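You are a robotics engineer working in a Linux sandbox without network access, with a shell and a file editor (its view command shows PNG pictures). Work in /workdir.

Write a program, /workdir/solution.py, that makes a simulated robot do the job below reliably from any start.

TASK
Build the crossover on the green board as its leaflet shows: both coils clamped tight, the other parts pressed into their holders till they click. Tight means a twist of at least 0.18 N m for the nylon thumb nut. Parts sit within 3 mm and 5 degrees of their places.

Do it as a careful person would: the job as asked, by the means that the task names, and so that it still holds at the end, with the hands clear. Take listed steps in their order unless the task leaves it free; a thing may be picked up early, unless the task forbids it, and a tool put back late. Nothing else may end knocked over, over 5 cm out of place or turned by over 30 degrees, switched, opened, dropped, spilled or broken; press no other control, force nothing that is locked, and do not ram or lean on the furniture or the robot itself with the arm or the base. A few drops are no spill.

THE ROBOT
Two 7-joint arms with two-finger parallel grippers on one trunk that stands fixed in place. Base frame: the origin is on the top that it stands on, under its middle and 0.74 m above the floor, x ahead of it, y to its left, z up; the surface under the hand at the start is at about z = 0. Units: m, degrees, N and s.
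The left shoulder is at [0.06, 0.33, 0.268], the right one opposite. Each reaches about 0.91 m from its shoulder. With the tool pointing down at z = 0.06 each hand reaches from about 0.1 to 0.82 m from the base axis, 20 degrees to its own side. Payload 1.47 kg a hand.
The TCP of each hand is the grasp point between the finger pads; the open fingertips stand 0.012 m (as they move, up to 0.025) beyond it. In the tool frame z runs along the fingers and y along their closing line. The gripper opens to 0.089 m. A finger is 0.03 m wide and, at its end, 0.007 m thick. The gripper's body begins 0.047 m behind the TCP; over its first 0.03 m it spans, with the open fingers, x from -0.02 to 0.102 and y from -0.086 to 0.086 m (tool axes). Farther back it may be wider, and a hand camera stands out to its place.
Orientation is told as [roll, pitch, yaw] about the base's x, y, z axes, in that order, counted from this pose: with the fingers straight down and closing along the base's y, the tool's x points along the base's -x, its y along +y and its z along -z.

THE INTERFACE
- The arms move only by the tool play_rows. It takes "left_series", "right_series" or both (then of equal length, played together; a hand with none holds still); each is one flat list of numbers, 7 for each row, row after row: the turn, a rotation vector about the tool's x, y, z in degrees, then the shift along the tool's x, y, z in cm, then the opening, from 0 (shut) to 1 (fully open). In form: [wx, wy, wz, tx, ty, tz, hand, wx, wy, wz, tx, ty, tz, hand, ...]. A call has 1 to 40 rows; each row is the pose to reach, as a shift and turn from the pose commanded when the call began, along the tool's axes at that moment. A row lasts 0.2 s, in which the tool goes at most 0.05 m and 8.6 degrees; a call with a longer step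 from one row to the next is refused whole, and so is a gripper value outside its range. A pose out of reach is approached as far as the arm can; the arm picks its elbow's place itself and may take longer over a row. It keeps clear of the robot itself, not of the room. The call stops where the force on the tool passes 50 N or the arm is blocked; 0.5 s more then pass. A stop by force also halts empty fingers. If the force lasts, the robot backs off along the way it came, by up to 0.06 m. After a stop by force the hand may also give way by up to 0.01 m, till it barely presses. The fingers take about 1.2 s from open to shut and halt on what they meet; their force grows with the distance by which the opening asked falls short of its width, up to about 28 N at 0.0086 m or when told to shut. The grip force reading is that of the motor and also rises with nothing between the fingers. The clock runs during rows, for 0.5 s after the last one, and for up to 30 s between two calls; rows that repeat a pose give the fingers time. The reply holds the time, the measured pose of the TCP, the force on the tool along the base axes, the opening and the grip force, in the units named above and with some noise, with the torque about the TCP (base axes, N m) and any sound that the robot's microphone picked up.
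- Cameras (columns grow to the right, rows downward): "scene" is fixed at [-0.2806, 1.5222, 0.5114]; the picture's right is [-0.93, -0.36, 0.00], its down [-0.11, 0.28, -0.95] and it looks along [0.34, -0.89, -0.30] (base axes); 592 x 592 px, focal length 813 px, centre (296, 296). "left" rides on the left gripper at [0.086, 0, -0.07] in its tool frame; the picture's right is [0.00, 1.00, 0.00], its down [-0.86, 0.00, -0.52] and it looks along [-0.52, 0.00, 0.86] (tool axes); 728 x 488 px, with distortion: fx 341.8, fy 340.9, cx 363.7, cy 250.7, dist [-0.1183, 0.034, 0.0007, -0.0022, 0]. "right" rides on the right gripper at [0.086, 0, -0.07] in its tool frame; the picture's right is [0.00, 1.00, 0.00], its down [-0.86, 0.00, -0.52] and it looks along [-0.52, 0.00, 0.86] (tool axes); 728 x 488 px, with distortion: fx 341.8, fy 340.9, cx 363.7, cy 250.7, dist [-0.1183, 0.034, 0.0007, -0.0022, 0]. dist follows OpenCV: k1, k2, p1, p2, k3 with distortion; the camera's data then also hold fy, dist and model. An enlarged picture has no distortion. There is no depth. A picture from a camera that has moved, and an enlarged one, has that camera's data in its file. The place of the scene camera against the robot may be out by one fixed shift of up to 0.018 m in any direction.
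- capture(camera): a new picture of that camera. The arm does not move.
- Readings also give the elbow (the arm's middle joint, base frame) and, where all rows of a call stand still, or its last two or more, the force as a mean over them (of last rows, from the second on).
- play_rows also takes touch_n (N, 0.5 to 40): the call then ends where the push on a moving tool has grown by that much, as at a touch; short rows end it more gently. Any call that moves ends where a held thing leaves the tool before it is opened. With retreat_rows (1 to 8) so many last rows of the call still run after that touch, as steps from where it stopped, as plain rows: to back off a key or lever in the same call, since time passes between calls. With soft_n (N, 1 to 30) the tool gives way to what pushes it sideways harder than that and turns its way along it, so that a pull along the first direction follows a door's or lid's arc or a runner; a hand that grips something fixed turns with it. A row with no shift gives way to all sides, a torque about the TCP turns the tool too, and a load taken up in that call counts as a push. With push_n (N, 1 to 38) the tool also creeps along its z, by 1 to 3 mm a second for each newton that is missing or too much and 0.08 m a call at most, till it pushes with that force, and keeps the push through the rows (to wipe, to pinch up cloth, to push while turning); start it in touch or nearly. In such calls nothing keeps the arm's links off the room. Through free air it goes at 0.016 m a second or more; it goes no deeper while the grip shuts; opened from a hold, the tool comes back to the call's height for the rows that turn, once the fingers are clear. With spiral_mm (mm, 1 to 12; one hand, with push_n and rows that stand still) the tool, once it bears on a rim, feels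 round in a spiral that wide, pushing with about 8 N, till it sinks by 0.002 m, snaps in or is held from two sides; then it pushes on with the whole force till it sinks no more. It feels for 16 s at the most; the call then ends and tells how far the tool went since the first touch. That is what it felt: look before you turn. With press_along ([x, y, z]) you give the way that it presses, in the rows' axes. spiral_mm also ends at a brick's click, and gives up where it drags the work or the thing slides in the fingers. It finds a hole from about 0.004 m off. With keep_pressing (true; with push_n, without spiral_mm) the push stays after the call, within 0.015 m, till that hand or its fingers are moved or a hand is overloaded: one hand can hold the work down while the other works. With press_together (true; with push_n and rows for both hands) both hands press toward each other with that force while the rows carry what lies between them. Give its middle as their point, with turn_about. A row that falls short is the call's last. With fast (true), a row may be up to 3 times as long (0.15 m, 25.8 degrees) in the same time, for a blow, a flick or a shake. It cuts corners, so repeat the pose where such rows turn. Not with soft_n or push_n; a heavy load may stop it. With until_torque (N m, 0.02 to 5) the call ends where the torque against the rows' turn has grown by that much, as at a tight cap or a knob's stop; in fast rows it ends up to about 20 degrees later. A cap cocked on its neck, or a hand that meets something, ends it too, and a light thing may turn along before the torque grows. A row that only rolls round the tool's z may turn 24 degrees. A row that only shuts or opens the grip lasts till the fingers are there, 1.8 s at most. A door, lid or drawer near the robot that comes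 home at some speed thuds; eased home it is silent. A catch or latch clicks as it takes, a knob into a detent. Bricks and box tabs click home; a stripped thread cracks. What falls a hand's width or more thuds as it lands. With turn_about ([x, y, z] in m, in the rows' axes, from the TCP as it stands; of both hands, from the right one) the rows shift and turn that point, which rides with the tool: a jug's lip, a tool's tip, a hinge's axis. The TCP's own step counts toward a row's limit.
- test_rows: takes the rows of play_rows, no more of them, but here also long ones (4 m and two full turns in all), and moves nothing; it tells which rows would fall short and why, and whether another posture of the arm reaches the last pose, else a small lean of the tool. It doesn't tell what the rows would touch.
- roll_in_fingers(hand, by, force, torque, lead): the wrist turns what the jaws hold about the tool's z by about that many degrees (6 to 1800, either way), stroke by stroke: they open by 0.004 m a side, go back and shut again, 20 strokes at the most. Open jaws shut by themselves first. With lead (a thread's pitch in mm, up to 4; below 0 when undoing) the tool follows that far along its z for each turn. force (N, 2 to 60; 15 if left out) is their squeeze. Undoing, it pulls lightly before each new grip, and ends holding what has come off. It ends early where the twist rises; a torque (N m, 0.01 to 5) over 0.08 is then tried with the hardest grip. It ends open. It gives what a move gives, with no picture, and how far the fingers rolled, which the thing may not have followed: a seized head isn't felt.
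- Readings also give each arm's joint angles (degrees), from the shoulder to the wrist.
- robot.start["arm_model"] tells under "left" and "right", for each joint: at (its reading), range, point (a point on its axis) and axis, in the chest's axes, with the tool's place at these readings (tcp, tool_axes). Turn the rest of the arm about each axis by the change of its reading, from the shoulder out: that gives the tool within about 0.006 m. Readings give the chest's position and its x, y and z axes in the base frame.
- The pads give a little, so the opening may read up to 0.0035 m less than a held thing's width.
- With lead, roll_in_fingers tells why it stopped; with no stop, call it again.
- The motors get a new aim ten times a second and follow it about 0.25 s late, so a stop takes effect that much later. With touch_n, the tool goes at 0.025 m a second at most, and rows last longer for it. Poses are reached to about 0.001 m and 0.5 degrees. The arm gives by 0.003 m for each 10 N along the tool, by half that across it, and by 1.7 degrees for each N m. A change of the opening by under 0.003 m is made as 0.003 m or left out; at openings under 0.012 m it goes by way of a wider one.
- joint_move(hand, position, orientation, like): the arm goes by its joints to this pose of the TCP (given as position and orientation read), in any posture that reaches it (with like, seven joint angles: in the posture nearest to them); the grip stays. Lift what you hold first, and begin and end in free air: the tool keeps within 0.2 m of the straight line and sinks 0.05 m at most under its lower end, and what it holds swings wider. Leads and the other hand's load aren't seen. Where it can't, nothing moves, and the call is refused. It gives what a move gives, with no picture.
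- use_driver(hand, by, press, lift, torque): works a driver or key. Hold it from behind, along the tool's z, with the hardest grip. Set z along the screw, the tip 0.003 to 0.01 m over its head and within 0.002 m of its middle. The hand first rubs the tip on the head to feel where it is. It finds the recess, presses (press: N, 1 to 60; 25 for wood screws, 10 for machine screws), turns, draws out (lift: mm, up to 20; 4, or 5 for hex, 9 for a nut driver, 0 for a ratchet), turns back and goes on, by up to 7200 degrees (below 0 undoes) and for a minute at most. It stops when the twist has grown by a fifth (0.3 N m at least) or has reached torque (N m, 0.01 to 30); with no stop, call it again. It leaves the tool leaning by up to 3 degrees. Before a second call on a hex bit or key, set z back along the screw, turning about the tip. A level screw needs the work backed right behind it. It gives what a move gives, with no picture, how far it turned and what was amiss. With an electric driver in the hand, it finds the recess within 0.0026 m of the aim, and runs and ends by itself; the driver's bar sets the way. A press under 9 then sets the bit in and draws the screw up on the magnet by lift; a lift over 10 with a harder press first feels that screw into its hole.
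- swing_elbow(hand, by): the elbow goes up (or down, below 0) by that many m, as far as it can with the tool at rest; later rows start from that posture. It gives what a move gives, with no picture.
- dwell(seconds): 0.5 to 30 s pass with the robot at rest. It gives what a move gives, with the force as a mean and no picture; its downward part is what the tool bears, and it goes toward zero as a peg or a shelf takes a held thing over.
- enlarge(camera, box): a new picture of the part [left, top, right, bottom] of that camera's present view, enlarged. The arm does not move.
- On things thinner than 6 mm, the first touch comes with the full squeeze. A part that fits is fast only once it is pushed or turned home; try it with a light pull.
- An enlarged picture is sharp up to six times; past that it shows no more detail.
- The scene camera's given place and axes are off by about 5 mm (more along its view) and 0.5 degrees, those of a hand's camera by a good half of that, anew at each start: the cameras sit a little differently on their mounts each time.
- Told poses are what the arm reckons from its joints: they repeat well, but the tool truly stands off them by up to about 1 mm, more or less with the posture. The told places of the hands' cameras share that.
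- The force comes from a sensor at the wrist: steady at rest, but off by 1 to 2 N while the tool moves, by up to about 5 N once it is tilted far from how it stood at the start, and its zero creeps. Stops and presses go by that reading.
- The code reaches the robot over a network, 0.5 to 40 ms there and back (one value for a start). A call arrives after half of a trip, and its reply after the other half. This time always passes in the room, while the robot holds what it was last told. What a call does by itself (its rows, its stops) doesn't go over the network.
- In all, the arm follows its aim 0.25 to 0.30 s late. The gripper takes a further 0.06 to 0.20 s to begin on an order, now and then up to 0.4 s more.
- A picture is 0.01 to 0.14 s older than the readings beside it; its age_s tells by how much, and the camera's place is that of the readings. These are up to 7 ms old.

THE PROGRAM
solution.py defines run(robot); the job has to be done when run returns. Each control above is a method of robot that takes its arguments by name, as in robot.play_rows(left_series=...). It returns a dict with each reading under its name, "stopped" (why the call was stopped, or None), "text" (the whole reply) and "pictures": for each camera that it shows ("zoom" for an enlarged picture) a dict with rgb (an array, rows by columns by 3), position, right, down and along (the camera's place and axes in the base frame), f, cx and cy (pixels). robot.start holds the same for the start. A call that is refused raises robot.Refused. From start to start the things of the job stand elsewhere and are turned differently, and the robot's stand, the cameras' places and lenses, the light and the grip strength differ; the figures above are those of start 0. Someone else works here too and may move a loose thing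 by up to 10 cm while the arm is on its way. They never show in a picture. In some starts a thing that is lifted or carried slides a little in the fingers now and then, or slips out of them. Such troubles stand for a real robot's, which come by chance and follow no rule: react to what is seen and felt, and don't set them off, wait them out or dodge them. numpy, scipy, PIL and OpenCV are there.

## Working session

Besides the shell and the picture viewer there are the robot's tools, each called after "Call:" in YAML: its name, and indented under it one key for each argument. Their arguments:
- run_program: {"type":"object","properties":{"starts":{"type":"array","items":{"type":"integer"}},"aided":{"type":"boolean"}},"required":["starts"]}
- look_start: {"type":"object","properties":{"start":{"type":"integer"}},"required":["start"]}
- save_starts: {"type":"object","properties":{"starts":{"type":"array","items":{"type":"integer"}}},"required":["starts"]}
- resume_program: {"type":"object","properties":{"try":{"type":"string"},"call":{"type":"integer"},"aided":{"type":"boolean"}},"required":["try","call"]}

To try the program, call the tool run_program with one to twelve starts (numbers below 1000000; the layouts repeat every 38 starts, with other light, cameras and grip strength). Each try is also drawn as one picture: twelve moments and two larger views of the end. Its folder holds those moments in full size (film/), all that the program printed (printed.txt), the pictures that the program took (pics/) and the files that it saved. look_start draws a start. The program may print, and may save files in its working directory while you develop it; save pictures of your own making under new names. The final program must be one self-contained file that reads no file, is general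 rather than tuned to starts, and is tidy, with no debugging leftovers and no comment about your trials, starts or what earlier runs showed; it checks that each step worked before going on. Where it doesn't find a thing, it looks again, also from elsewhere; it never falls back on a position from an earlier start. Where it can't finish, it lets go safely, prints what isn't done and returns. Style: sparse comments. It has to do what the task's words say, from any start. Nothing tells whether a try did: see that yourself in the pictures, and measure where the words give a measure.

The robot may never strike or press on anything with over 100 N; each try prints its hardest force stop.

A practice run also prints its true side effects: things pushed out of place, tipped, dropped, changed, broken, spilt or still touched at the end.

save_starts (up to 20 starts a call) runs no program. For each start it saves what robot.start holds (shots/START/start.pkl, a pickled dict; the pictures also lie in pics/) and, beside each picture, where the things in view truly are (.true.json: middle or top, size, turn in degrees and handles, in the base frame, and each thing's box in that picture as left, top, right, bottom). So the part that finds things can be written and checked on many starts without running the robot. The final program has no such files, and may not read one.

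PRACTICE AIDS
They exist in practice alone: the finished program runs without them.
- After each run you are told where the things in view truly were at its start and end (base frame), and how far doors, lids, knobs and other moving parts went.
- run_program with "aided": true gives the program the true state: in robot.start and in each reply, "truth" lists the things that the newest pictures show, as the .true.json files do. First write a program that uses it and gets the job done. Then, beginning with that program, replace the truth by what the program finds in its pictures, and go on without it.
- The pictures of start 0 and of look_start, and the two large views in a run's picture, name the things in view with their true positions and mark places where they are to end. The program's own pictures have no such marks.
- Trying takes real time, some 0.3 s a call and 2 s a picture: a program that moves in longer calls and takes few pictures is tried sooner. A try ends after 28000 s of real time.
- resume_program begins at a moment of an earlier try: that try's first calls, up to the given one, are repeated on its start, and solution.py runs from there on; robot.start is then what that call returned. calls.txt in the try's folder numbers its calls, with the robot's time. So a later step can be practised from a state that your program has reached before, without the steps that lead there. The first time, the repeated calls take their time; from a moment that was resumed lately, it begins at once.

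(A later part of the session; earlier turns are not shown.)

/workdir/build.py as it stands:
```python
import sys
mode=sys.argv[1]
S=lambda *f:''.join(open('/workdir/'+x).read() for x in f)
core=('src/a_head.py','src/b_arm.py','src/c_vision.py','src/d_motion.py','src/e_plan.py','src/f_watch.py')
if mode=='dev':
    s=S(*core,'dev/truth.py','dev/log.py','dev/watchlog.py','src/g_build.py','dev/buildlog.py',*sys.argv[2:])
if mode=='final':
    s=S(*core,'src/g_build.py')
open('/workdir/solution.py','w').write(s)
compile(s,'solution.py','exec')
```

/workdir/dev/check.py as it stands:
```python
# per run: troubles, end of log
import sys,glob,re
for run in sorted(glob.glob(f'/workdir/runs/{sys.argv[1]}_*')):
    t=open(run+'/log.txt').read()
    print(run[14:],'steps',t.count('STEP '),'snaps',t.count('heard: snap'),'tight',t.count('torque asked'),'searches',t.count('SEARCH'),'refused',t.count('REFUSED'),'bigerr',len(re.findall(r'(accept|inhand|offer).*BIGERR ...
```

Call:
run_program:
  starts: [245,253,254,255,256,257,258,259]
  aided: true

```text
start 245: the program ran to its end; ended at 1076 s after 429 calls; force stops 0; side effects: none; picture: runs/041_start245/film.png
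truly, at the start (base frame, m): large coil middle [0.297, 0.176, 0.014], turned 43.0 degrees; small coil middle [0.408, -0.277, 0.01], turned -155.0 degrees; nylon thumb nut middle [0.271, -0.436, 0.008], turned -36.0 degrees; nylon thumb nut middle [0.016, 0.131, 0.008], turned 147.0 degrees; ceramic resistor middle [0.431, 0.142, 0.007], turned 65.0 degrees; ceramic resistor middle [0.182, -0.326, 0.006], turned 40.0 degrees; terminal plug middle [0.14, -0.049, 0.007], turned 118.0 degrees; terminal plug middle [0.207, 0.143, 0.007], turned 0.0 degrees; film capacitor middle [0.065, -0.115, 0.011], turned 149.0 degrees; film capacitor middle [0.493, 0.255, 0.008], turned -169.0 degrees; round capacitor middle [0.35, -0.394, 0.015], turned 115.0 degrees; round capacitor middle [0.07, 0.124, 0.011], turned -84.0 degrees; crossover leaflet middle [0.596, -0.021, 0.133], turned -81.0 degrees; crossover board middle [0.3, -0.08, 0.035], turned -90.0 degrees; driver cover middle [0.29, 0.675, 0.022], turned -90.0 degrees
truly, at the end (base frame, m): large coil middle [0.335, 0.0, 0.035], turned 50.0 degrees; small coil middle [0.342, -0.167, 0.031], turned -117.0 degrees; nylon thumb nut middle [0.335, 0.0, 0.057], turned 65.0 degrees; nylon thumb nut middle [0.342, -0.168, 0.049], turned -96.0 degrees; ceramic resistor middle [0.292, -0.088, 0.031], turned 90.0 degrees; ceramic resistor middle [0.248, -0.088, 0.03], turned 90.0 degrees; terminal plug middle [0.244, -0.168, 0.032], turned 90.0 degrees; terminal plug middle [0.236, 0.009, 0.032], turned 90.0 degrees; film capacitor middle [0.274, -0.002, 0.037], turned 90.0 degrees; film capacitor middle [0.288, -0.166, 0.034], turned 90.0 degrees; round capacitor middle [0.346, -0.068, 0.044], turned -40.0 degrees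; round capacitor middle [0.346, -0.116, 0.039], turned 21.0 degrees; window brace middle [0.239, -0.535, 0.047], turned -90.0 degrees; window brace middle [0.291, -0.535, 0.047], turned -90.0 degrees; brace rack middle [0.265, -0.535, 0.014], turned -90.0 degrees; driver cover middle [0.29, 0.675, 0.022], turned -90.0 degrees
IN: the fingers did not close on the plug

start 253: the program ran to its end; ended at 1059 s after 410 calls; force stops 0; side effects: none; picture: runs/041_start253/film.png
truly, at the start (base frame, m): large coil middle [0.329, 0.133, 0.014], turned 81.0 degrees; small coil middle [0.364, -0.433, 0.01], turned -86.0 degrees; nylon thumb nut middle [0.199, -0.308, 0.008], turned -48.0 degrees; nylon thumb nut middle [0.307, 0.258, 0.008], turned -81.0 degrees; ceramic resistor middle [0.221, 0.093, 0.007], turned 179.0 degrees; ceramic resistor middle [0.334, -0.35, 0.006], turned -83.0 degrees; terminal plug middle [0.167, -0.162, 0.007], turned -114.0 degrees; terminal plug middle [0.408, 0.282, 0.007], turned -146.0 degrees; film capacitor middle [0.213, -0.374, 0.011], turned -114.0 degrees; film capacitor middle [0.265, -0.301, 0.008], turned 74.0 degrees; round capacitor middle [0.492, -0.374, 0.015], turned 82.0 degrees; round capacitor middle [0.445, 0.056, 0.011], turned 27.0 degrees; crossover board middle [0.3, -0.13, 0.035], turned -90.0 degrees; crossover leaflet middle [0.615, -0.09, 0.133], turned -86.0 degrees; felt pad middle [0.385, -0.54, 0.01], turned 90.0 degrees; window brace middle [0.291, -0.585, 0.047], turned -90.0 degrees
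truly, at the end (base frame, m): large coil middle [0.335, -0.049, 0.035], turned 67.0 degrees; small coil middle [0.342, -0.218, 0.031], turned -60.0 degrees; nylon thumb nut middle [0.342, -0.218, 0.049], turned 81.0 degrees; nylon thumb nut middle [0.335, -0.05, 0.057], turned -74.0 degrees; ceramic resistor middle [0.292, -0.138, 0.031], turned 90.0 degrees; ceramic resistor middle [0.248, -0.138, 0.03], turned 90.0 degrees; terminal plug middle [0.244, -0.218, 0.032], turned -90.0 degrees; terminal plug middle [0.236, -0.042, 0.032], turned 90.0 degrees; film capacitor middle [0.274, -0.052, 0.037], turned 90.0 degrees; film capacitor middle [0.288, -0.216, 0.034], turned 90.0 degrees; round capacitor middle [0.346, -0.118, 0.044], turned -40.0 degrees; round capacitor middle [0.346, -0.166, 0.039], turned -13.0 degrees; window brace middle [0.239, -0.585, 0.047], turned -90.0 degrees; window brace middle [0.291, -0.585, 0.047], turned -90.0 degrees; brace rack middle [0.265, -0.585, 0.014], turned -90.0 degrees; felt pad middle [0.385, -0.54, 0.01], turned 90.0 degrees
OUT: the plug slipped out of the left hand

start 254: the program ran to its end; ended at 1155 s after 459 calls; force stops 0; side effects: none; picture: runs/041_start254/film.png
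truly, at the start (base frame, m): large coil middle [0.159, 0.157, 0.014], turned -169.0 degrees; small coil middle [0.38, -0.453, 0.01], turned 86.0 degrees; nylon thumb nut middle [0.263, -0.37, 0.008], turned 95.0 degrees; nylon thumb nut middle [0.163, -0.184, 0.008], turned -120.0 degrees; ceramic resistor middle [0.198, 0.05, 0.007], turned 88.0 degrees; ceramic resistor middle [0.109, -0.199, 0.006], turned 100.0 degrees; terminal plug middle [0.207, -0.321, 0.007], turned -18.0 degrees; terminal plug middle [0.372, 0.035, 0.007], turned -166.0 degrees; film capacitor middle [0.424, -0.312, 0.011], turned -89.0 degrees; film capacitor middle [0.281, 0.276, 0.008], turned 1.0 degrees; round capacitor middle [0.204, -0.424, 0.015], turned 143.0 degrees; round capacitor middle [0.451, 0.104, 0.011], turned 78.0 degrees; crossover leaflet middle [0.59, -0.154, 0.133], turned -90.0 degrees; crossover board middle [0.3, -0.13, 0.035], turned -90.0 degrees; felt pad middle [0.385, -0.54, 0.01], turned 90.0 degrees; window brace middle [0.291, -0.585, 0.047], turned -90.0 degrees
truly, at the end (base frame, m): large coil middle [0.335, -0.05, 0.035], turned -108.0 degrees; small coil middle [0.342, -0.218, 0.031], turned 171.0 degrees; nylon thumb nut middle [0.335, -0.05, 0.057], turned 78.0 degrees; nylon thumb nut middle [0.342, -0.218, 0.049], turned 142.0 degrees; ceramic resistor middle [0.292, -0.138, 0.031], turned 90.0 degrees; ceramic resistor middle [0.248, -0.138, 0.03], turned 90.0 degrees; terminal plug middle [0.236, -0.042, 0.032], turned 90.0 degrees; terminal plug middle [0.244, -0.218, 0.032], turned 90.0 degrees; film capacitor middle [0.274, -0.052, 0.037], turned 90.0 degrees; film capacitor middle [0.288, -0.216, 0.034], turned 90.0 degrees;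 round capacitor middle [0.346, -0.118, 0.044], turned 17.0 degrees; round capacitor middle [0.346, -0.166, 0.039], turned -26.0 degrees; window brace middle [0.239, -0.585, 0.047], turned -90.0 degrees; window brace middle [0.291, -0.585, 0.047], turned -90.0 degrees; brace rack middle [0.265, -0.585, 0.014], turned -90.0 degrees; felt pad middle [0.385, -0.54, 0.01], turned 90.0 degrees
L2: the fingers did not close on the thumb nut
C3: the red capacitor slipped out of the right hand
C1: the blue capacitor slipped out of the right hand

start 255: the program ran to its end; ended at 1146 s after 468 calls; force stops 0; side effects: none; picture: runs/041_start255/film.png
truly, at the start (base frame, m): large coil middle [0.337, 0.078, 0.014], turned -142.0 degrees; small coil middle [0.174, -0.339, 0.01], turned 87.0 degrees; nylon thumb nut middle [0.256, -0.356, 0.008], turned -27.0 degrees; nylon thumb nut middle [0.31, 0.204, 0.008], turned 131.0 degrees; ceramic resistor middle [0.429, -0.045, 0.007], turned -106.0 degrees; ceramic resistor middle [0.127, -0.133, 0.006], turned 121.0 degrees; terminal plug middle [0.423, -0.215, 0.007], turned -85.0 degrees; terminal plug middle [0.145, -0.049, 0.007], turned -87.0 degrees; film capacitor middle [0.31, -0.474, 0.011], turned -5.0 degrees; film capacitor middle [0.185, 0.157, 0.008], turned -26.0 degrees; round capacitor middle [0.359, -0.339, 0.015], turned 55.0 degrees; round capacitor middle [0.125, 0.013, 0.011], turned -123.0 degrees; crossover board middle [0.3, -0.13, 0.035], turned -90.0 degrees; crossover leaflet middle [0.589, -0.104, 0.133], turned -87.0 degrees
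truly, at the end (base frame, m): large coil middle [0.335, -0.05, 0.035], turned -157.0 degrees; small coil middle [0.342, -0.218, 0.031], turned 130.0 degrees; nylon thumb nut middle [0.342, -0.218, 0.049], turned 41.0 degrees; nylon thumb nut middle [0.335, -0.05, 0.057], turned 123.0 degrees; ceramic resistor middle [0.292, -0.138, 0.031], turned 90.0 degrees; ceramic resistor middle [0.248, -0.138, 0.03], turned 90.0 degrees; terminal plug middle [0.244, -0.218, 0.032], turned 90.0 degrees; terminal plug middle [0.236, -0.042, 0.032], turned 90.0 degrees; film capacitor middle [0.274, -0.052, 0.037], turned 90.0 degrees; film capacitor middle [0.288, -0.216, 0.034], turned 90.0 degrees; round capacitor middle [0.345, -0.118, 0.044], turned -60.0 degrees; round capacitor middle [0.346, -0.166, 0.039], turned 17.0 degrees; window brace middle [0.239, -0.585, 0.047], turned -90.0 degrees; window brace middle [0.291, -0.585, 0.047], turned -90.0 degrees; brace rack middle [0.265, -0.585, 0.014], turned -90.0 degrees; driver cover middle [0.29, 0.625, 0.022], turned -90.0 degrees
R1: the white resistor has slid in the fingers

start 256: the program ran to its end; ended at 1077 s after 414 calls; force stops 0; side effects: none; picture: runs/041_start256/film.png
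truly, at the start (base frame, m): large coil middle [0.133, -0.088, 0.014], turned 3.0 degrees; small coil middle [0.353, -0.434, 0.01], turned -137.0 degrees; nylon thumb nut middle [0.452, -0.518, 0.008], turned 133.0 degrees; nylon thumb nut middle [0.243, 0.005, 0.008], turned 111.0 degrees; ceramic resistor middle [0.312, -0.015, 0.007], turned -44.0 degrees; ceramic resistor middle [0.261, -0.426, 0.006], turned 108.0 degrees; terminal plug middle [0.461, -0.34, 0.007], turned -68.0 degrees; terminal plug middle [0.426, 0.096, 0.007], turned 136.0 degrees; film capacitor middle [0.074, -0.49, 0.011], turned 67.0 degrees; film capacitor middle [0.155, 0.065, 0.008], turned -23.0 degrees; round capacitor middle [0.428, -0.256, 0.015], turned 8.0 degrees; round capacitor middle [0.164, -0.369, 0.011], turned -29.0 degrees; window brace middle [0.239, -0.685, 0.047], turned -90.0 degrees; window brace middle [0.291, -0.685, 0.047], turned -90.0 degrees; brace rack middle [0.265, -0.685, 0.014], turned -90.0 degrees; felt pad middle [0.38, -0.735, 0.01], turned 90.0 degrees
truly, at the end (base frame, m): large coil middle [0.335, -0.15, 0.035], turned -42.0 degrees; small coil middle [0.341, -0.319, 0.031], turned -118.0 degrees; nylon thumb nut middle [0.335, -0.15, 0.057], turned -170.0 degrees; nylon thumb nut middle [0.342, -0.318, 0.049], turned 39.0 degrees; ceramic resistor middle [0.292, -0.238, 0.031], turned 90.0 degrees; ceramic resistor middle [0.248, -0.238, 0.03], turned 90.0 degrees; terminal plug middle [0.244, -0.318, 0.032], turned 90.0 degrees; terminal plug middle [0.236, -0.142, 0.032], turned 90.0 degrees; film capacitor middle [0.274, -0.152, 0.037], turned 90.0 degrees; film capacitor middle [0.288, -0.316, 0.034], turned 90.0 degrees; round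 capacitor middle [0.346, -0.218, 0.044], turned -91.0 degrees; round capacitor middle [0.346, -0.266, 0.039], turned -8.0 degrees; window brace middle [0.239, -0.685, 0.047], turned -90.0 degrees; window brace middle [0.291, -0.685, 0.047], turned -90.0 degrees; brace rack middle [0.265, -0.685, 0.014], turned -90.0 degrees; felt pad middle [0.385, -0.64, 0.01], turned 90.0 degrees

start 257: the program ran to its end; ended at 1121 s after 432 calls; force stops 0; side effects: none; picture: runs/041_start257/film.png
truly, at the start (base frame, m): large coil middle [0.147, -0.076, 0.014], turned 94.0 degrees; small coil middle [0.315, -0.22, 0.01], turned 14.0 degrees; nylon thumb nut middle [0.381, -0.191, 0.008], turned 41.0 degrees; nylon thumb nut middle [0.372, 0.187, 0.008], turned 153.0 degrees; ceramic resistor middle [0.173, 0.276, 0.007], turned -28.0 degrees; ceramic resistor middle [0.119, -0.2, 0.006], turned 144.0 degrees; terminal plug middle [0.18, -0.146, 0.007], turned 56.0 degrees; terminal plug middle [0.247, 0.318, 0.007], turned -94.0 degrees; film capacitor middle [0.312, -0.332, 0.011], turned -172.0 degrees; film capacitor middle [0.142, -0.002, 0.008], turned 172.0 degrees; round capacitor middle [0.222, -0.285, 0.015], turned 68.0 degrees; round capacitor middle [0.129, 0.094, 0.011], turned -30.0 degrees; crossover board middle [0.3, -0.03, 0.035], turned -90.0 degrees; crossover leaflet middle [0.623, 0.017, 0.133], turned -91.0 degrees; felt pad middle [0.385, -0.44, 0.01], turned 90.0 degrees; window brace middle [0.291, -0.485, 0.047], turned -90.0 degrees
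truly, at the end (base frame, m): large coil middle [0.335, 0.05, 0.035], turned 108.0 degrees; small coil middle [0.342, -0.117, 0.031], turned 28.0 degrees; nylon thumb nut middle [0.342, -0.118, 0.049], turned 34.0 degrees; nylon thumb nut middle [0.335, 0.05, 0.057], turned 109.0 degrees; ceramic resistor middle [0.292, -0.038, 0.031], turned 90.0 degrees; ceramic resistor middle [0.248, -0.038, 0.03], turned 90.0 degrees; terminal plug middle [0.236, 0.058, 0.032], turned 90.0 degrees; terminal plug middle [0.244, -0.118, 0.032], turned 90.0 degrees; film capacitor middle [0.274, 0.048, 0.037], turned 90.0 degrees; film capacitor middle [0.288, -0.116, 0.034], turned 90.0 degrees; round capacitor middle [0.346, -0.018, 0.044], turned -50.0 degrees; round capacitor middle [0.346, -0.065, 0.039], turned 42.0 degrees; window brace middle [0.239, -0.485, 0.047], turned -90.0 degrees; window brace middle [0.291, -0.485, 0.047], turned -90.0 degrees; brace rack middle [0.265, -0.485, 0.014], turned -90.0 degrees; felt pad middle [0.38, -0.535, 0.01], turned 90.0 degrees

start 258: the program ran to its end; ended at 1203 s after 499 calls; force stops 0; side effects: none; picture: runs/041_start258/film.png
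truly, at the start (base frame, m): large coil middle [0.38, 0.1, 0.014], turned -165.0 degrees; small coil middle [0.329, -0.352, 0.01], turned 145.0 degrees; nylon thumb nut middle [0.237, 0.052, 0.008], turned -71.0 degrees; ceramic resistor middle [0.433, -0.529, 0.006], turned 65.0 degrees; terminal plug middle [0.368, -0.253, 0.007], turned -144.0 degrees; terminal plug middle [0.119, 0.076, 0.007], turned -132.0 degrees; film capacitor middle [0.186, -0.362, 0.011], turned -104.0 degrees; film capacitor middle [0.143, -0.011, 0.008], turned -136.0 degrees; round capacitor middle [0.303, -0.436, 0.015], turned -180.0 degrees; round capacitor middle [0.229, -0.014, 0.011], turned 45.0 degrees; crossover leaflet middle [0.534, -0.186, 0.133], turned -82.0 degrees; crossover board middle [0.25, -0.18, 0.035], turned -90.0 degrees; felt pad middle [0.335, -0.59, 0.01], turned 90.0 degrees
truly, at the end (base frame, m): large coil middle [0.286, -0.1, 0.035], turned 151.0 degrees; small coil middle [0.292, -0.268, 0.031], turned 149.0 degrees; nylon thumb nut middle [0.292, -0.268, 0.049], turned -136.0 degrees; nylon thumb nut middle [0.285, -0.1, 0.057], turned -103.0 degrees; ceramic resistor middle [0.242, -0.188, 0.031], turned 90.0 degrees; ceramic resistor middle [0.198, -0.188, 0.03], turned 90.0 degrees; terminal plug middle [0.194, -0.268, 0.032], turned 90.0 degrees; terminal plug middle [0.186, -0.092, 0.032], turned 90.0 degrees; film capacitor middle [0.224, -0.102, 0.037], turned 90.0 degrees; film capacitor middle [0.238, -0.266, 0.034], turned 90.0 degrees; round capacitor middle [0.296, -0.168, 0.044], turned -82.0 degrees; round capacitor middle [0.296, -0.216, 0.039], turned -29.0 degrees; window brace middle [0.241, -0.635, 0.047], turned -90.0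 degrees; window brace middle [0.189, -0.635, 0.047], turned -90.0 degrees; brace rack middle [0.215, -0.635, 0.014], turned -90.0 degrees; felt pad middle [0.335, -0.59, 0.01], turned 90.0 degrees
R2: the fingers did not close on the green resistor

start 259: the program ran to its end; ended at 1077 s after 443 calls; force stops 0; side effects: none; picture: runs/041_start259/film.png
truly, at the start (base frame, m): large coil middle [0.129, 0.582, 0.014], turned 158.0 degrees; small coil middle [0.422, 0.02, 0.01], turned 67.0 degrees; nylon thumb nut middle [0.296, -0.078, 0.008], turned -55.0 degrees; nylon thumb nut middle [0.288, 0.637, 0.008], turned -128.0 degrees; ceramic resistor middle [0.321, 0.53, 0.007], turned 150.0 degrees; ceramic resistor middle [0.084, 0.21, 0.006], turned 41.0 degrees; terminal plug middle [0.156, 0.023, 0.007], turned -36.0 degrees; terminal plug middle [0.259, 0.466, 0.007], turned 142.0 degrees; film capacitor middle [0.468, 0.273, 0.011], turned -98.0 degrees; film capacitor middle [0.381, 0.45, 0.008], turned -151.0 degrees; round capacitor middle [0.274, 0.097, 0.015], turned -31.0 degrees; round capacitor middle [0.127, 0.419, 0.011], turned 16.0 degrees; crossover leaflet middle [0.624, 0.243, 0.133], turned -91.0 degrees; felt pad middle [0.385, -0.14, 0.01], turned 90.0 degrees; felt pad middle [0.465, -0.195, 0.01], turned 90.0 degrees; window brace middle [0.291, -0.185, 0.047], turned -90.0 degrees
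truly, at the end (base frame, m): large coil middle [0.334, 0.349, 0.035], turned 134.0 degrees; small coil middle [0.342, 0.182, 0.031], turned 37.0 degrees; nylon thumb nut middle [0.335, 0.35, 0.057], turned 18.0 degrees; nylon thumb nut middle [0.342, 0.182, 0.049], turned -153.0 degrees; ceramic resistor middle [0.292, 0.262, 0.031], turned 90.0 degrees; ceramic resistor middle [0.248, 0.262, 0.03], turned 90.0 degrees; terminal plug middle [0.236, 0.358, 0.032], turned 90.0 degrees; terminal plug middle [0.244, 0.182, 0.032], turned 90.0 degrees; film capacitor middle [0.274, 0.348, 0.037], turned 90.0 degrees; film capacitor middle [0.288, 0.184, 0.034], turned 90.0 degrees; round capacitor middle [0.346, 0.282, 0.044], turned 11.0 degrees; round capacitor middle [0.346, 0.233, 0.039], turned -9.0 degrees; small speaker cabinet middle [0.28, -0.46, 0.05], turned -90.0 degrees; cone driver middle [0.235, -0.695, 0.023], turned 90.0 degrees; brass thumb screw middle [0.398, -0.7, 0.024], turned 90.0 degrees; small baffle middle [0.45, -0.46, 0.028], turned -90.0 degrees
OUT: the fingers did not close on the plug
```

```bash
cd /workdir; ls; python3 dev/check.py 041 2>&1 | tail -30
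```

```text
build.py
dev
last.sh
lg.sh
mk.py
mont.py
pics
probe.sh
runs
seg.sh
shots
solution.py
src
start0
tab.py
tab2.py
vd.py
view
vl.py
xb.sh
041_start245 steps 12 snaps 8 tight 2 searches 1 refused 0 bigerr 0 limit 0 cpu 108
041_start253 steps 12 snaps 8 tight 2 searches 1 refused 4 bigerr 0 limit 0 cpu 100
041_start254 steps 12 snaps 8 tight 2 searches 3 refused 1 bigerr 0 limit 0 cpu 124
041_start255 steps 12 snaps 8 tight 2 searches 0 refused 0 bigerr 0 limit 0 cpu 121
041_start256 steps 12 snaps 8 tight 2 searches 0 refused 2 bigerr 1 limit 0 cpu 99
041_start257 steps 12 snaps 8 tight 2 searches 0 refused 0 bigerr 0 limit 0 cpu 110
041_start258 steps 12 snaps 8 tight 2 searches 1 refused 5 bigerr 0 limit 0 cpu 131
041_start259 steps 12 snaps 8 tight 2 searches 1 refused 3 bigerr 2 limit 0 cpu 103
```

```bash
cd /workdir; rm -rf /tmp/src_ctx10; cp -r src /tmp/src_ctx10; python3 build.py final; wc solution.py; sed -n 1,420p solution.py
```

```text
 1884 11164 91228 solution.py
"""Builds the loudspeaker crossover in the order of its leaflet.

Coils and nuts are put on with one hand. The other parts lie on their backs, so one hand
picks each up and holds it upright for the other, which presses it into its holder.
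"""
from collections import namedtuple
from dataclasses import dataclass
from functools import cached_property
from itertools import product

import cv2
import numpy as np
from scipy.ndimage import distance_transform_edt, map_coordinates
from scipy.sparse.csgraph import dijkstra

X, Y, Z = np.eye(3)
MM = 0.001
OPEN = 0.089

# A part's axes: x along its length, y out of its labelled face, z up as it stands on the board.
Kind = namedtuple('Kind', 'name shape size colour')
LARGE_COIL = Kind('large coil', 'disc', (0.058, 0.058, 0.028), 'coil')
SMALL_COIL = Kind('small coil', 'disc', (0.044, 0.044, 0.020), 'coil')
COILS = LARGE_COIL, SMALL_COIL
NUT = Kind('thumb nut', 'disc', (0.026, 0.026, 0.016), 'white')
WHITE_RESISTOR = Kind('white resistor', 'box', (0.060, 0.014, 0.019), 'white')
GREEN_RESISTOR = Kind('green resistor', 'box', (0.046, 0.012, 0.018), 'green')
PLUG = Kind('plug', 'box', (0.026, 0.014, 0.022), 'orange')
RED_FILM = Kind('red capacitor', 'box', (0.042, 0.022, 0.032), 'red')
YELLOW_FILM = Kind('yellow capacitor', 'box', (0.032, 0.016, 0.026), 'yellow')
BLUE_CAN = Kind('blue capacitor', 'can', (0.030, 0.030, 0.046), 'blue')
BLACK_CAN = Kind('black capacitor', 'can', (0.022, 0.022, 0.036), 'black')

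# Places on the board, from the middle of its top; x runs toward the row of the coils.
Step = namedtuple('Step', 'kind label place')
STEPS = [
    Step(LARGE_COIL, 'L1', (0.035, 0.080, 0)),
    Step(SMALL_COIL, 'L2', (0.042, -0.088, 0)),
    Step(NUT, 'L1', (0.035, 0.080, LARGE_COIL.size[2])),
    Step(NUT, 'L2', (0.042, -0.088, SMALL_COIL.size[2])),
    Step(WHITE_RESISTOR, 'R1', (-0.008, -0.008, 0)),
    Step(GREEN_RESISTOR, 'R2', (-0.052, -0.008, 0)),
    Step(PLUG, 'IN', (-0.064, 0.088, 0)),
    Step(PLUG, 'OUT', (-0.056, -0.088, 0)),
    Step(RED_FILM, 'C3', (-0.026, 0.078, 0)),
    Step(YELLOW_FILM, 'C4', (-0.012, -0.086, 0)),
    Step(BLUE_CAN, 'C1', (0.046, 0.012, 0)),
    Step(BLACK_CAN, 'C2', (0.046, -0.036, 0)),
]
BOARD_TOP = 0.021
BOARD_HALF = (0.079, 0.124)
STUD_OVER_COIL = 0.009
RIM_HEIGHT = {'box': 0.006, 'can': 0.008}
RIM_WIDTH = {'box': 0.0035, 'can': 0.00405}
NUT_TORQUE = 0.25
NUT_LEAST_TURN = 1700  # the thread takes six turns
LEAFLET_SIZE = (0.42, 0.297)
LEAFLET_LEAN = 26.5
SURVEY_FLOOR = 0.28
MOVES_PER_STEP = 24


class Trouble(Exception):
    """A step went wrong and may be tried again."""


class NoWay(Trouble):
    """An arm cannot get where it was sent."""


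class Stuck(Exception):
    """The job cannot go on."""


@dataclass(eq=False)
class Thing:
    kind: Kind
    pose: np.ndarray
    seated: bool = False
    lost: bool = False
    surety: float = 0  # how strongly its marks have told which way round it is


# ---------------------------------------------------------------- geometry

def pose(rotation, position):
    matrix = np.eye(4)
    matrix[:3, :3], matrix[:3, 3] = rotation, position
    return matrix


def shift(vector):
    return pose(np.eye(3), vector)


def turn(degrees):
    return pose(cv2.Rodrigues(np.radians(np.asarray(degrees, float)))[0], 0)


def frame(x, z, position):
    return pose(np.column_stack([x, np.cross(z, x), z]), position)


def heading(degrees):
    return turn(degrees * Z)[:3, 0]


def downward(position, yaw):
    return frame(-heading(yaw), -Z, position)


def unit(vectors):
    return vectors / np.maximum(np.linalg.norm(vectors, axis=-1, keepdims=True), 1e-12)


def onto(direction, other):
    return turn(unit(np.cross(direction, other)) * np.degrees(np.arccos(np.clip(direction @ other, -1, 1))))


def placed(matrix, points):
    """Points moved by a pose, or by each of several."""
    origin = matrix[:3, 3] if matrix.ndim == 2 else matrix[:, None, :3, 3]
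    return np.asarray(points) @ matrix[..., :3, :3].swapaxes(-1, -2) + origin


def apart(matrix, other):
    return np.linalg.norm((matrix - other)[:3, 3])


def rotation_of(matrix):
    return np.degrees(cv2.Rodrigues(np.ascontiguousarray(matrix[:3, :3]))[0].ravel())


def from_angles(position, angles):
    roll, pitch, yaw = angles
    return shift(position) @ turn(yaw * Z) @ turn(pitch * Y) @ turn(roll * X) @ downward(0, 0)


def to_angles(tool):
    rest = tool @ downward(0, 0)
    yaw = np.degrees(np.arctan2(rest[1, 0], rest[0, 0]))
    rest = turn(-yaw * Z) @ rest
    roll, pitch = np.degrees(np.arctan2([-rest[1, 2], -rest[2, 0]], [rest[1, 1], rest[0, 0]]))
    return [float(roll), float(pitch), float(yaw)]


inverse = np.linalg.inv
Solid = namedtuple('Solid', 'pose half round')


def block(matrix, size, rounded=False):
    half = np.array(size) / 2
    return Solid(matrix, half, half[0] * rounded)


def solid_of(kind, matrix):
    return block(matrix, kind.size, kind.shape != 'box')


def distances(points, solids):
    """Distance of each point from each solid, zero inside."""
    frames = inverse([solid.pose for solid in solids]).astype(np.float32)
    radius = np.float32([solid.round for solid in solids])
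    core = np.float32([solid.half - (solid.round, solid.round, 0) for solid in solids])
    flat = np.float32(points).reshape(-1, 3)
    x, y, z = (np.maximum(np.abs(flat @ frames[:, i, :3].T + frames[:, i, 3]) - core[:, i], 0) ** 2 for i in range(3))
    return np.sqrt(np.maximum(np.sqrt(x + y) - radius, 0) ** 2 + z).reshape(*np.shape(points)[:-1], len(solids))


def ball_gaps(middles, radii, others, other_radii):
    """Least gap between two sets of balls, for each row of the first."""
    squares = (middles ** 2).sum(2)[..., None] + (others ** 2).sum(2)[:, None] - 2 * middles @ others.transpose(0, 2, 1)
    return ((np.sqrt(np.abs(squares)) - other_radii).min(2) - radii).min(1)


def reach_along(kind, matrix, direction):
    """How far a part extends from its middle in a direction."""
    local = np.abs(direction @ matrix[:3, :3]) * kind.size / 2
    return local.sum() if kind.shape == 'box' else np.hypot(*local[:2]) + local[2]


def foot_of(kind, matrix):
    return matrix[:3, 3] - reach_along(kind, matrix, Z) * Z


def on_board(kind, matrix):
    return foot_of(kind, matrix)[2] > BOARD_TOP / 2


def grip_width(kind, hold):
    return 2 * reach_along(kind, np.eye(4), hold[:3, 1])


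# ---------------------------------------------------------------- the robot

FINGER_HALF = 0.015
CAMERA_MOUNT = pose(np.column_stack([Y, unit(np.array([-0.857, 0, -0.515])), unit(np.array([-0.515, 0, 0.857]))]),
                    (0.086, 0, -0.07))
TRUNK = [
    block(shift((0, 0, 0.025)), (0.102, 0.102, 0.05), True),
    block(shift((0, 0, 0.07)), (0.08, 0.08, 0.04), True),
    block(shift((-0.024, 0, 0.098)), (0.205, 0.068, 0.036)),
    block(shift((-0.01, 0, 0.1)) @ turn(-13 * Y) @ shift(0.4 * Z), (0.056, 0.056, 0.8), True),
]


def fingertip(width):
    """How far the fingertips stand beyond the TCP at this opening."""
    return np.sqrt(0.055 ** 2 - (width / 2 - 0.0085) ** 2) - 0.0295


def hand_balls(width):
    """Balls (x, y, z, radius) in the tool's frame that cover the hand."""
    tip, side = fingertip(width), width / 2
    half = [(x, side + 0.0035, tip - back, 0.0035)
            for x in (-0.0115, -0.004, 0.004, 0.0115) for back in (0.0035, 0.011)]
    half += [(x, side + 0.007, tip - back, 0.008) for x in (-0.008, 0.008) for back in (0.024, 0.037)]
    half += [(0, side + 0.013, tip - 0.05, 0.015), (0, side + 0.021, -0.048, 0.019), (0, side + 0.021, -0.068, 0.021),
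             (0, 0.025, -0.095, 0.04), (0, 0.012, -0.13, 0.044), (0.086, 0.011, -0.068, 0.022)]
    middle = [(0.075, 0, -0.1, 0.02), (0.055, 0, -0.13, 0.02), (0, 0, -0.17, 0.045), (0, 0, -0.22, 0.047),
              (0, 0, -0.26, 0.05)]
    return np.vstack([half, np.multiply(half, (1, -1, 1, 1)), middle])


class Arm:
    LINK_RADII = np.array([0.06, 0.06, 0.06, 0.058, 0.056, 0.056, 0.054, 0.056, 0.056, 0.052, 0.04, 0.046, 0.052])
    UPPER_ARM, WRIST = 5, 10
    SEEDS = np.radians([(0, 0, swivel, 120, *wrist, 0) for swivel in (0, 25, -25, 55, -55)
                        for wrist in ((0, 55), (160 * np.sign(-swivel or 1), -35))])

    def __init__(self, name, start):
        model, chest = start['arm_model'][name], np.array(start['chest position'])
        self.name = name
        self.axes = unit(np.array(model['axis']))
        self.points = np.array(model['point']) + chest
        self.at = np.radians(model['at'])
        self.low, self.high = np.radians(model['range']).T
        u, _, v = np.linalg.svd(np.transpose(model['tool_axes']))
        self.tool_at = pose(u @ v, np.array(model['tcp']) + chest)
        self.cross = np.cross(np.eye(3), self.axes[:, None])
        self.base = self.points[0] * (1, 1, 0)
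        self.side = np.sign(self.base[1])
        self.pedestal = [block(shift(self.base + 0.006 * Z), (0.128, 0.128, 0.012), True),
                         block(shift(self.base + 0.12 * Z), (0.135, 0.135, 0.24), True),
                         block(shift(self.base + (-0.065, 0, 0.03)), (0.06, 0.07, 0.06))]
        self.mount = CAMERA_MOUNT
        self.load = self.hold = None
        self.read(start)
        self.aim, self.opening = self.tool, min(self.width, OPEN)
        self.rest_pose = downward((0.24, 0.54 * self.side, 0.4), 170 * self.side)
        self.rest = self.postures(self.rest_pose[None])[0][0]

    def read(self, reply):
        self.tool = from_angles(reply[self.name + '_position'], reply[self.name + '_orientation'])
        self.joints = np.radians(reply[self.name + '_joint angles'])
        self.width = reply[self.name + '_grip_width']
        self.force = np.array(reply[self.name + '_contact_force'])

    def forward(self, joints):
        angles = (joints - self.at)[..., None, None]
        turns = np.eye(3) + np.sin(angles) * self.cross + (1 - np.cos(angles)) * (self.cross @ self.cross)
        chain = np.tile(np.eye(4), (len(joints), 1, 1))
        axes, points = np.empty((2, len(joints), 7, 3))
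        for i in range(7):
            axes[:, i] = chain[:, :3, :3] @ self.axes[i]
            points[:, i] = chain[:, :3, :3] @ self.points[i] + chain[:, :3, 3]
            chain[:, :3, :3] = chain[:, :3, :3] @ turns[:, i]
            chain[:, :3, 3] = points[:, i] - chain[:, :3, :3] @ self.points[i]
        return chain @ self.tool_at, axes, points

    @staticmethod
    def least_motion(columns, error):
        error = error * 0.1 / np.maximum(np.linalg.norm(error, axis=1, keepdims=True), 0.1)
        normal = columns.transpose(0, 2, 1) @ columns + 2e-4 * np.eye(6)
        return (columns @ np.linalg.solve(normal, error[..., None]))[..., 0]

    def follow(self, goals, joints, rounds=6):
        """Postures that rows lead to from these, and whether they reach the goals."""
        for _ in range(rounds):
            tools, axes, points = self.forward(joints)
            twist = np.cross(tools[:, :3, :3], goals[:, :3, :3], axis=1).sum(2)
            error = np.hstack([goals[:, :3, 3] - tools[:, :3, 3], 0.1 * twist])
            columns = np.dstack([np.cross(axes, tools[:, None, :3, 3] - points), 0.2 * axes])
            joints = joints + self.least_motion(columns, error)
        return joints, (np.linalg.norm(error, axis=1) < MM) & self.in_range(joints)

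    def in_range(self, joints):
        return ((joints > self.low + 0.04) & (joints < self.high - 0.04)).all(-1)

    @staticmethod
    def awkwardness(joints):
        """Grows with a swivelled elbow, a rolled forearm, a stretched arm and a wrist near its singularity."""
        return (0.6 * np.abs(joints[:, 2]) + 0.4 * np.abs(joints[:, 4]) + 2 * np.maximum(0.9 - joints[:, 3], 0)
                + 4 * np.maximum(0.35 - np.abs(np.sin(joints[:, 5])), 0))

    def postures(self, goals):
        """All postures found for the goals, and the goal that each belongs to."""
        lines, line_of = np.unique(goals[:, :3, 2:].round(5) + 0.0, axis=0, return_inverse=True)
        seeds = len(self.SEEDS)
        lines, joints = np.repeat(lines, seeds, 0), np.tile(self.SEEDS, (len(lines), 1))
        wrist = lines[..., 1] - 0.25 * lines[..., 0] - self.base
        joints[:, 0] = np.arctan2(wrist[:, 1], wrist[:, 0]) * self.axes[0, 2] - joints[:, 2]
        for _ in range(20):
            tools, axes, points = self.forward(joints)
            pointing = tools[:, None, :3, 2]
            error = np.hstack([lines[..., 1] - tools[:, :3, 3], 0.2 * (lines[..., 0] - pointing[:, 0])])
            columns = np.dstack([np.cross(axes, tools[:, None, :3, 3] - points), 0.2 * np.cross(axes, pointing)])
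            columns[:, 2] = 0
            joints = joints + self.least_motion(columns, error)
        index = np.repeat(np.arange(len(goals)), seeds)
        rows = line_of.ravel()[index] * seeds + np.tile(np.arange(seeds), len(goals))
        have, want, joints = tools[rows, :3, 0], goals[index, :3, 0], joints[rows]
        joints[:, 6] += np.arctan2((np.cross(have, want) * axes[rows, 6]).sum(1), (have * want).sum(1))
        joints = (joints + np.pi) % (2 * np.pi) - np.pi
        found = (np.linalg.norm(error[rows], axis=1) < 0.5 * MM) & self.in_range(joints)
        return joints[found], index[found]

    def balls(self, joints, width):
        """Middles and radii of balls that cover the links (first) and the hand."""
        tools, axes, points = self.forward(joints)
        shoulder, elbow, wrist = points[:, 1], points[:, 3], points[:, 5]
        bend = wrist + axes[:, 4] * ((elbow - wrist) * axes[:, 4]).sum(1, keepdims=True) * 0.72
        upper, fore, outer = points[:, 2] - shoulder, wrist - bend, self.side * axes
        links = [shoulder, shoulder - 0.075 * outer[:, 1], shoulder + 0.27 * upper - 0.055 * outer[:, 1],
                 shoulder + 0.5 * upper - 0.01 * outer[:, 1], shoulder + 0.75 * upper,
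                 elbow, elbow + 0.07 * outer[:, 3], (elbow + bend) / 2 + 0.05 * outer[:, 3], bend, bend + 0.33 * fore,
                 bend + 0.68 * fore + 0.055 * outer[:, 5], wrist + 0.055 * outer[:, 5], wrist]
        hand = hand_balls(width)
        if self.load:
            hand = np.vstack([hand, [*inverse(self.hold)[:3, 3], np.linalg.norm(self.load.kind.size) / 2]])
        return np.hstack([np.stack(links, 1), placed(tools, hand[:, :3])]), np.r_[self.LINK_RADII, hand[:, 3]]


# ---------------------------------------------------------------- pictures

MARGIN = 50
NEAR = np.ones((5, 5), np.uint8)
BEVEL = {'disc': 0.0001, 'box': 0.00023, 'can': 0.001}
HUB = (0.018, 0.018, 0.004)
COMPASS = np.array([heading(yaw)[:2] for yaw in np.arange(0, 360, 22.5)])
HALF_TURN = np.array([turn(yaw * Z) for yaw in range(0, 180, 6)])
FLIP = turn(180 * Y)
FULL_EDGE = 16000
SLIDE_DOUBT = 4
DARK, DIM, BRIGHT = range(3)
TABLE, GREY, GREEN, BLUE, RED, ORANGE, YELLOW = range(7)
# Each hue as logarithms of red and blue over green, counted from the table's.
PALETTE = {
    TABLE: [(0, 0), (0.04, -0.08)],
    GREY: [(-0.14, 0.25)],
    GREEN: [(-0.38, 0.07), (-0.7, -0.08)],
    BLUE: [(-0.3, 0.62), (-0.55, 0.82)],
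    RED: [(0.3, 0.17), (0.7, 0.03), (1.2, 0.08)],
    ORANGE: [(0.27, -0.22), (0.45, -0.6), (0.52, -1.1)],
    YELLOW: [(-0.08, -0.45), (0, -0.8), (0.08, -1.2)],
}


def sample(image, pixels):
    grid = np.float32(pixels).reshape(-1, pixels.shape[-2], 2)
    values = cv2.remap(image, grid, None, cv2.INTER_NEAREST if image.dtype == np.uint8 else cv2.INTER_LINEAR)
    return values.reshape(pixels.shape[:-1] + image.shape[2:])


def grown(mask, pixels):
    brush = cv2.getStructuringElement(cv2.MORPH_ELLIPSE, (2 * abs(pixels) + 1,) * 2)
    return (cv2.dilate if pixels > 0 else cv2.erode)(np.uint8(mask), brush) > 0


class View:
    """A picture from a hand's camera, without distortion."""

    def __init__(self, picture, arm, arms):
        self.arm, self.tool, rgb = arm, arm.tool, picture['rgb']
        self.focal = np.array([picture['f'], picture.get('fy', picture['f'])])
        self.centre = np.array([picture['cx'], picture['cy']])
        self.filled = np.ones(rgb.shape[:2], np.uint8)
        if 'dist' in picture:
            lens = np.vstack([np.c_[np.diag(self.focal), self.centre], Z])
            size = tuple(side + 2 * MARGIN for side in rgb.shape[1::-1])
            maps = cv2.initUndistortRectifyMap(lens, np.array(picture['dist']), None,
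                                               lens + np.outer(X + Y, MARGIN * Z), size, cv2.CV_32FC1)
            rgb = cv2.remap(rgb, *maps, cv2.INTER_CUBIC, borderMode=cv2.BORDER_REPLICATE)
            self.filled, self.centre = cv2.remap(self.filled, *maps, cv2.INTER_NEAREST), self.centre + MARGIN
        self.rgb, self.masks = rgb, {}
        self.balls = [each.balls(each.joints[None], each.width) for each in arms]
        self.fixed = TRUNK + arms[0].pedestal + arms[1].pedestal

    @property
    def camera(self):
        return self.tool @ self.arm.mount

    @property
    def eye(self):
        return self.camera[:3, 3]

    def project(self, points):
        local = placed(inverse(self.camera), points)
        return local[..., :2] / np.maximum(local[..., 2:], 0.01) * self.focal + self.centre

    def on_level(self, pixels, height):
        rays = np.insert((pixels - self.centre) / self.focal, 2, 1, -1) @ self.camera[:3, :3].T
        return self.eye + rays * (height - self.eye[2]) / np.minimum(rays[..., 2:], -0.01)

    def cover(self, solids):
        mask = np.zeros_like(self.filled)
        for solid in solids:
            points = placed(solid.pose, corners(solid))
            points = points[(points - self.eye) @ self.camera[:3, 2] > 0.02]
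            if len(points) > 2:
                cv2.fillConvexPoly(mask, cv2.convexHull(np.int32(self.project(points) * 8)), 1, shift=3)
        return mask > 0

    @cached_property
    def shown(self):
        """Where the picture is not taken up by the robot."""
        mask = self.filled & ~self.cover(self.fixed)
        for middles, radii in self.balls:
            depths = (middles[0] - self.eye) @ self.camera[:3, 2]
            for pixel, radius, depth in zip(self.project(middles[0]), radii, depths):
```

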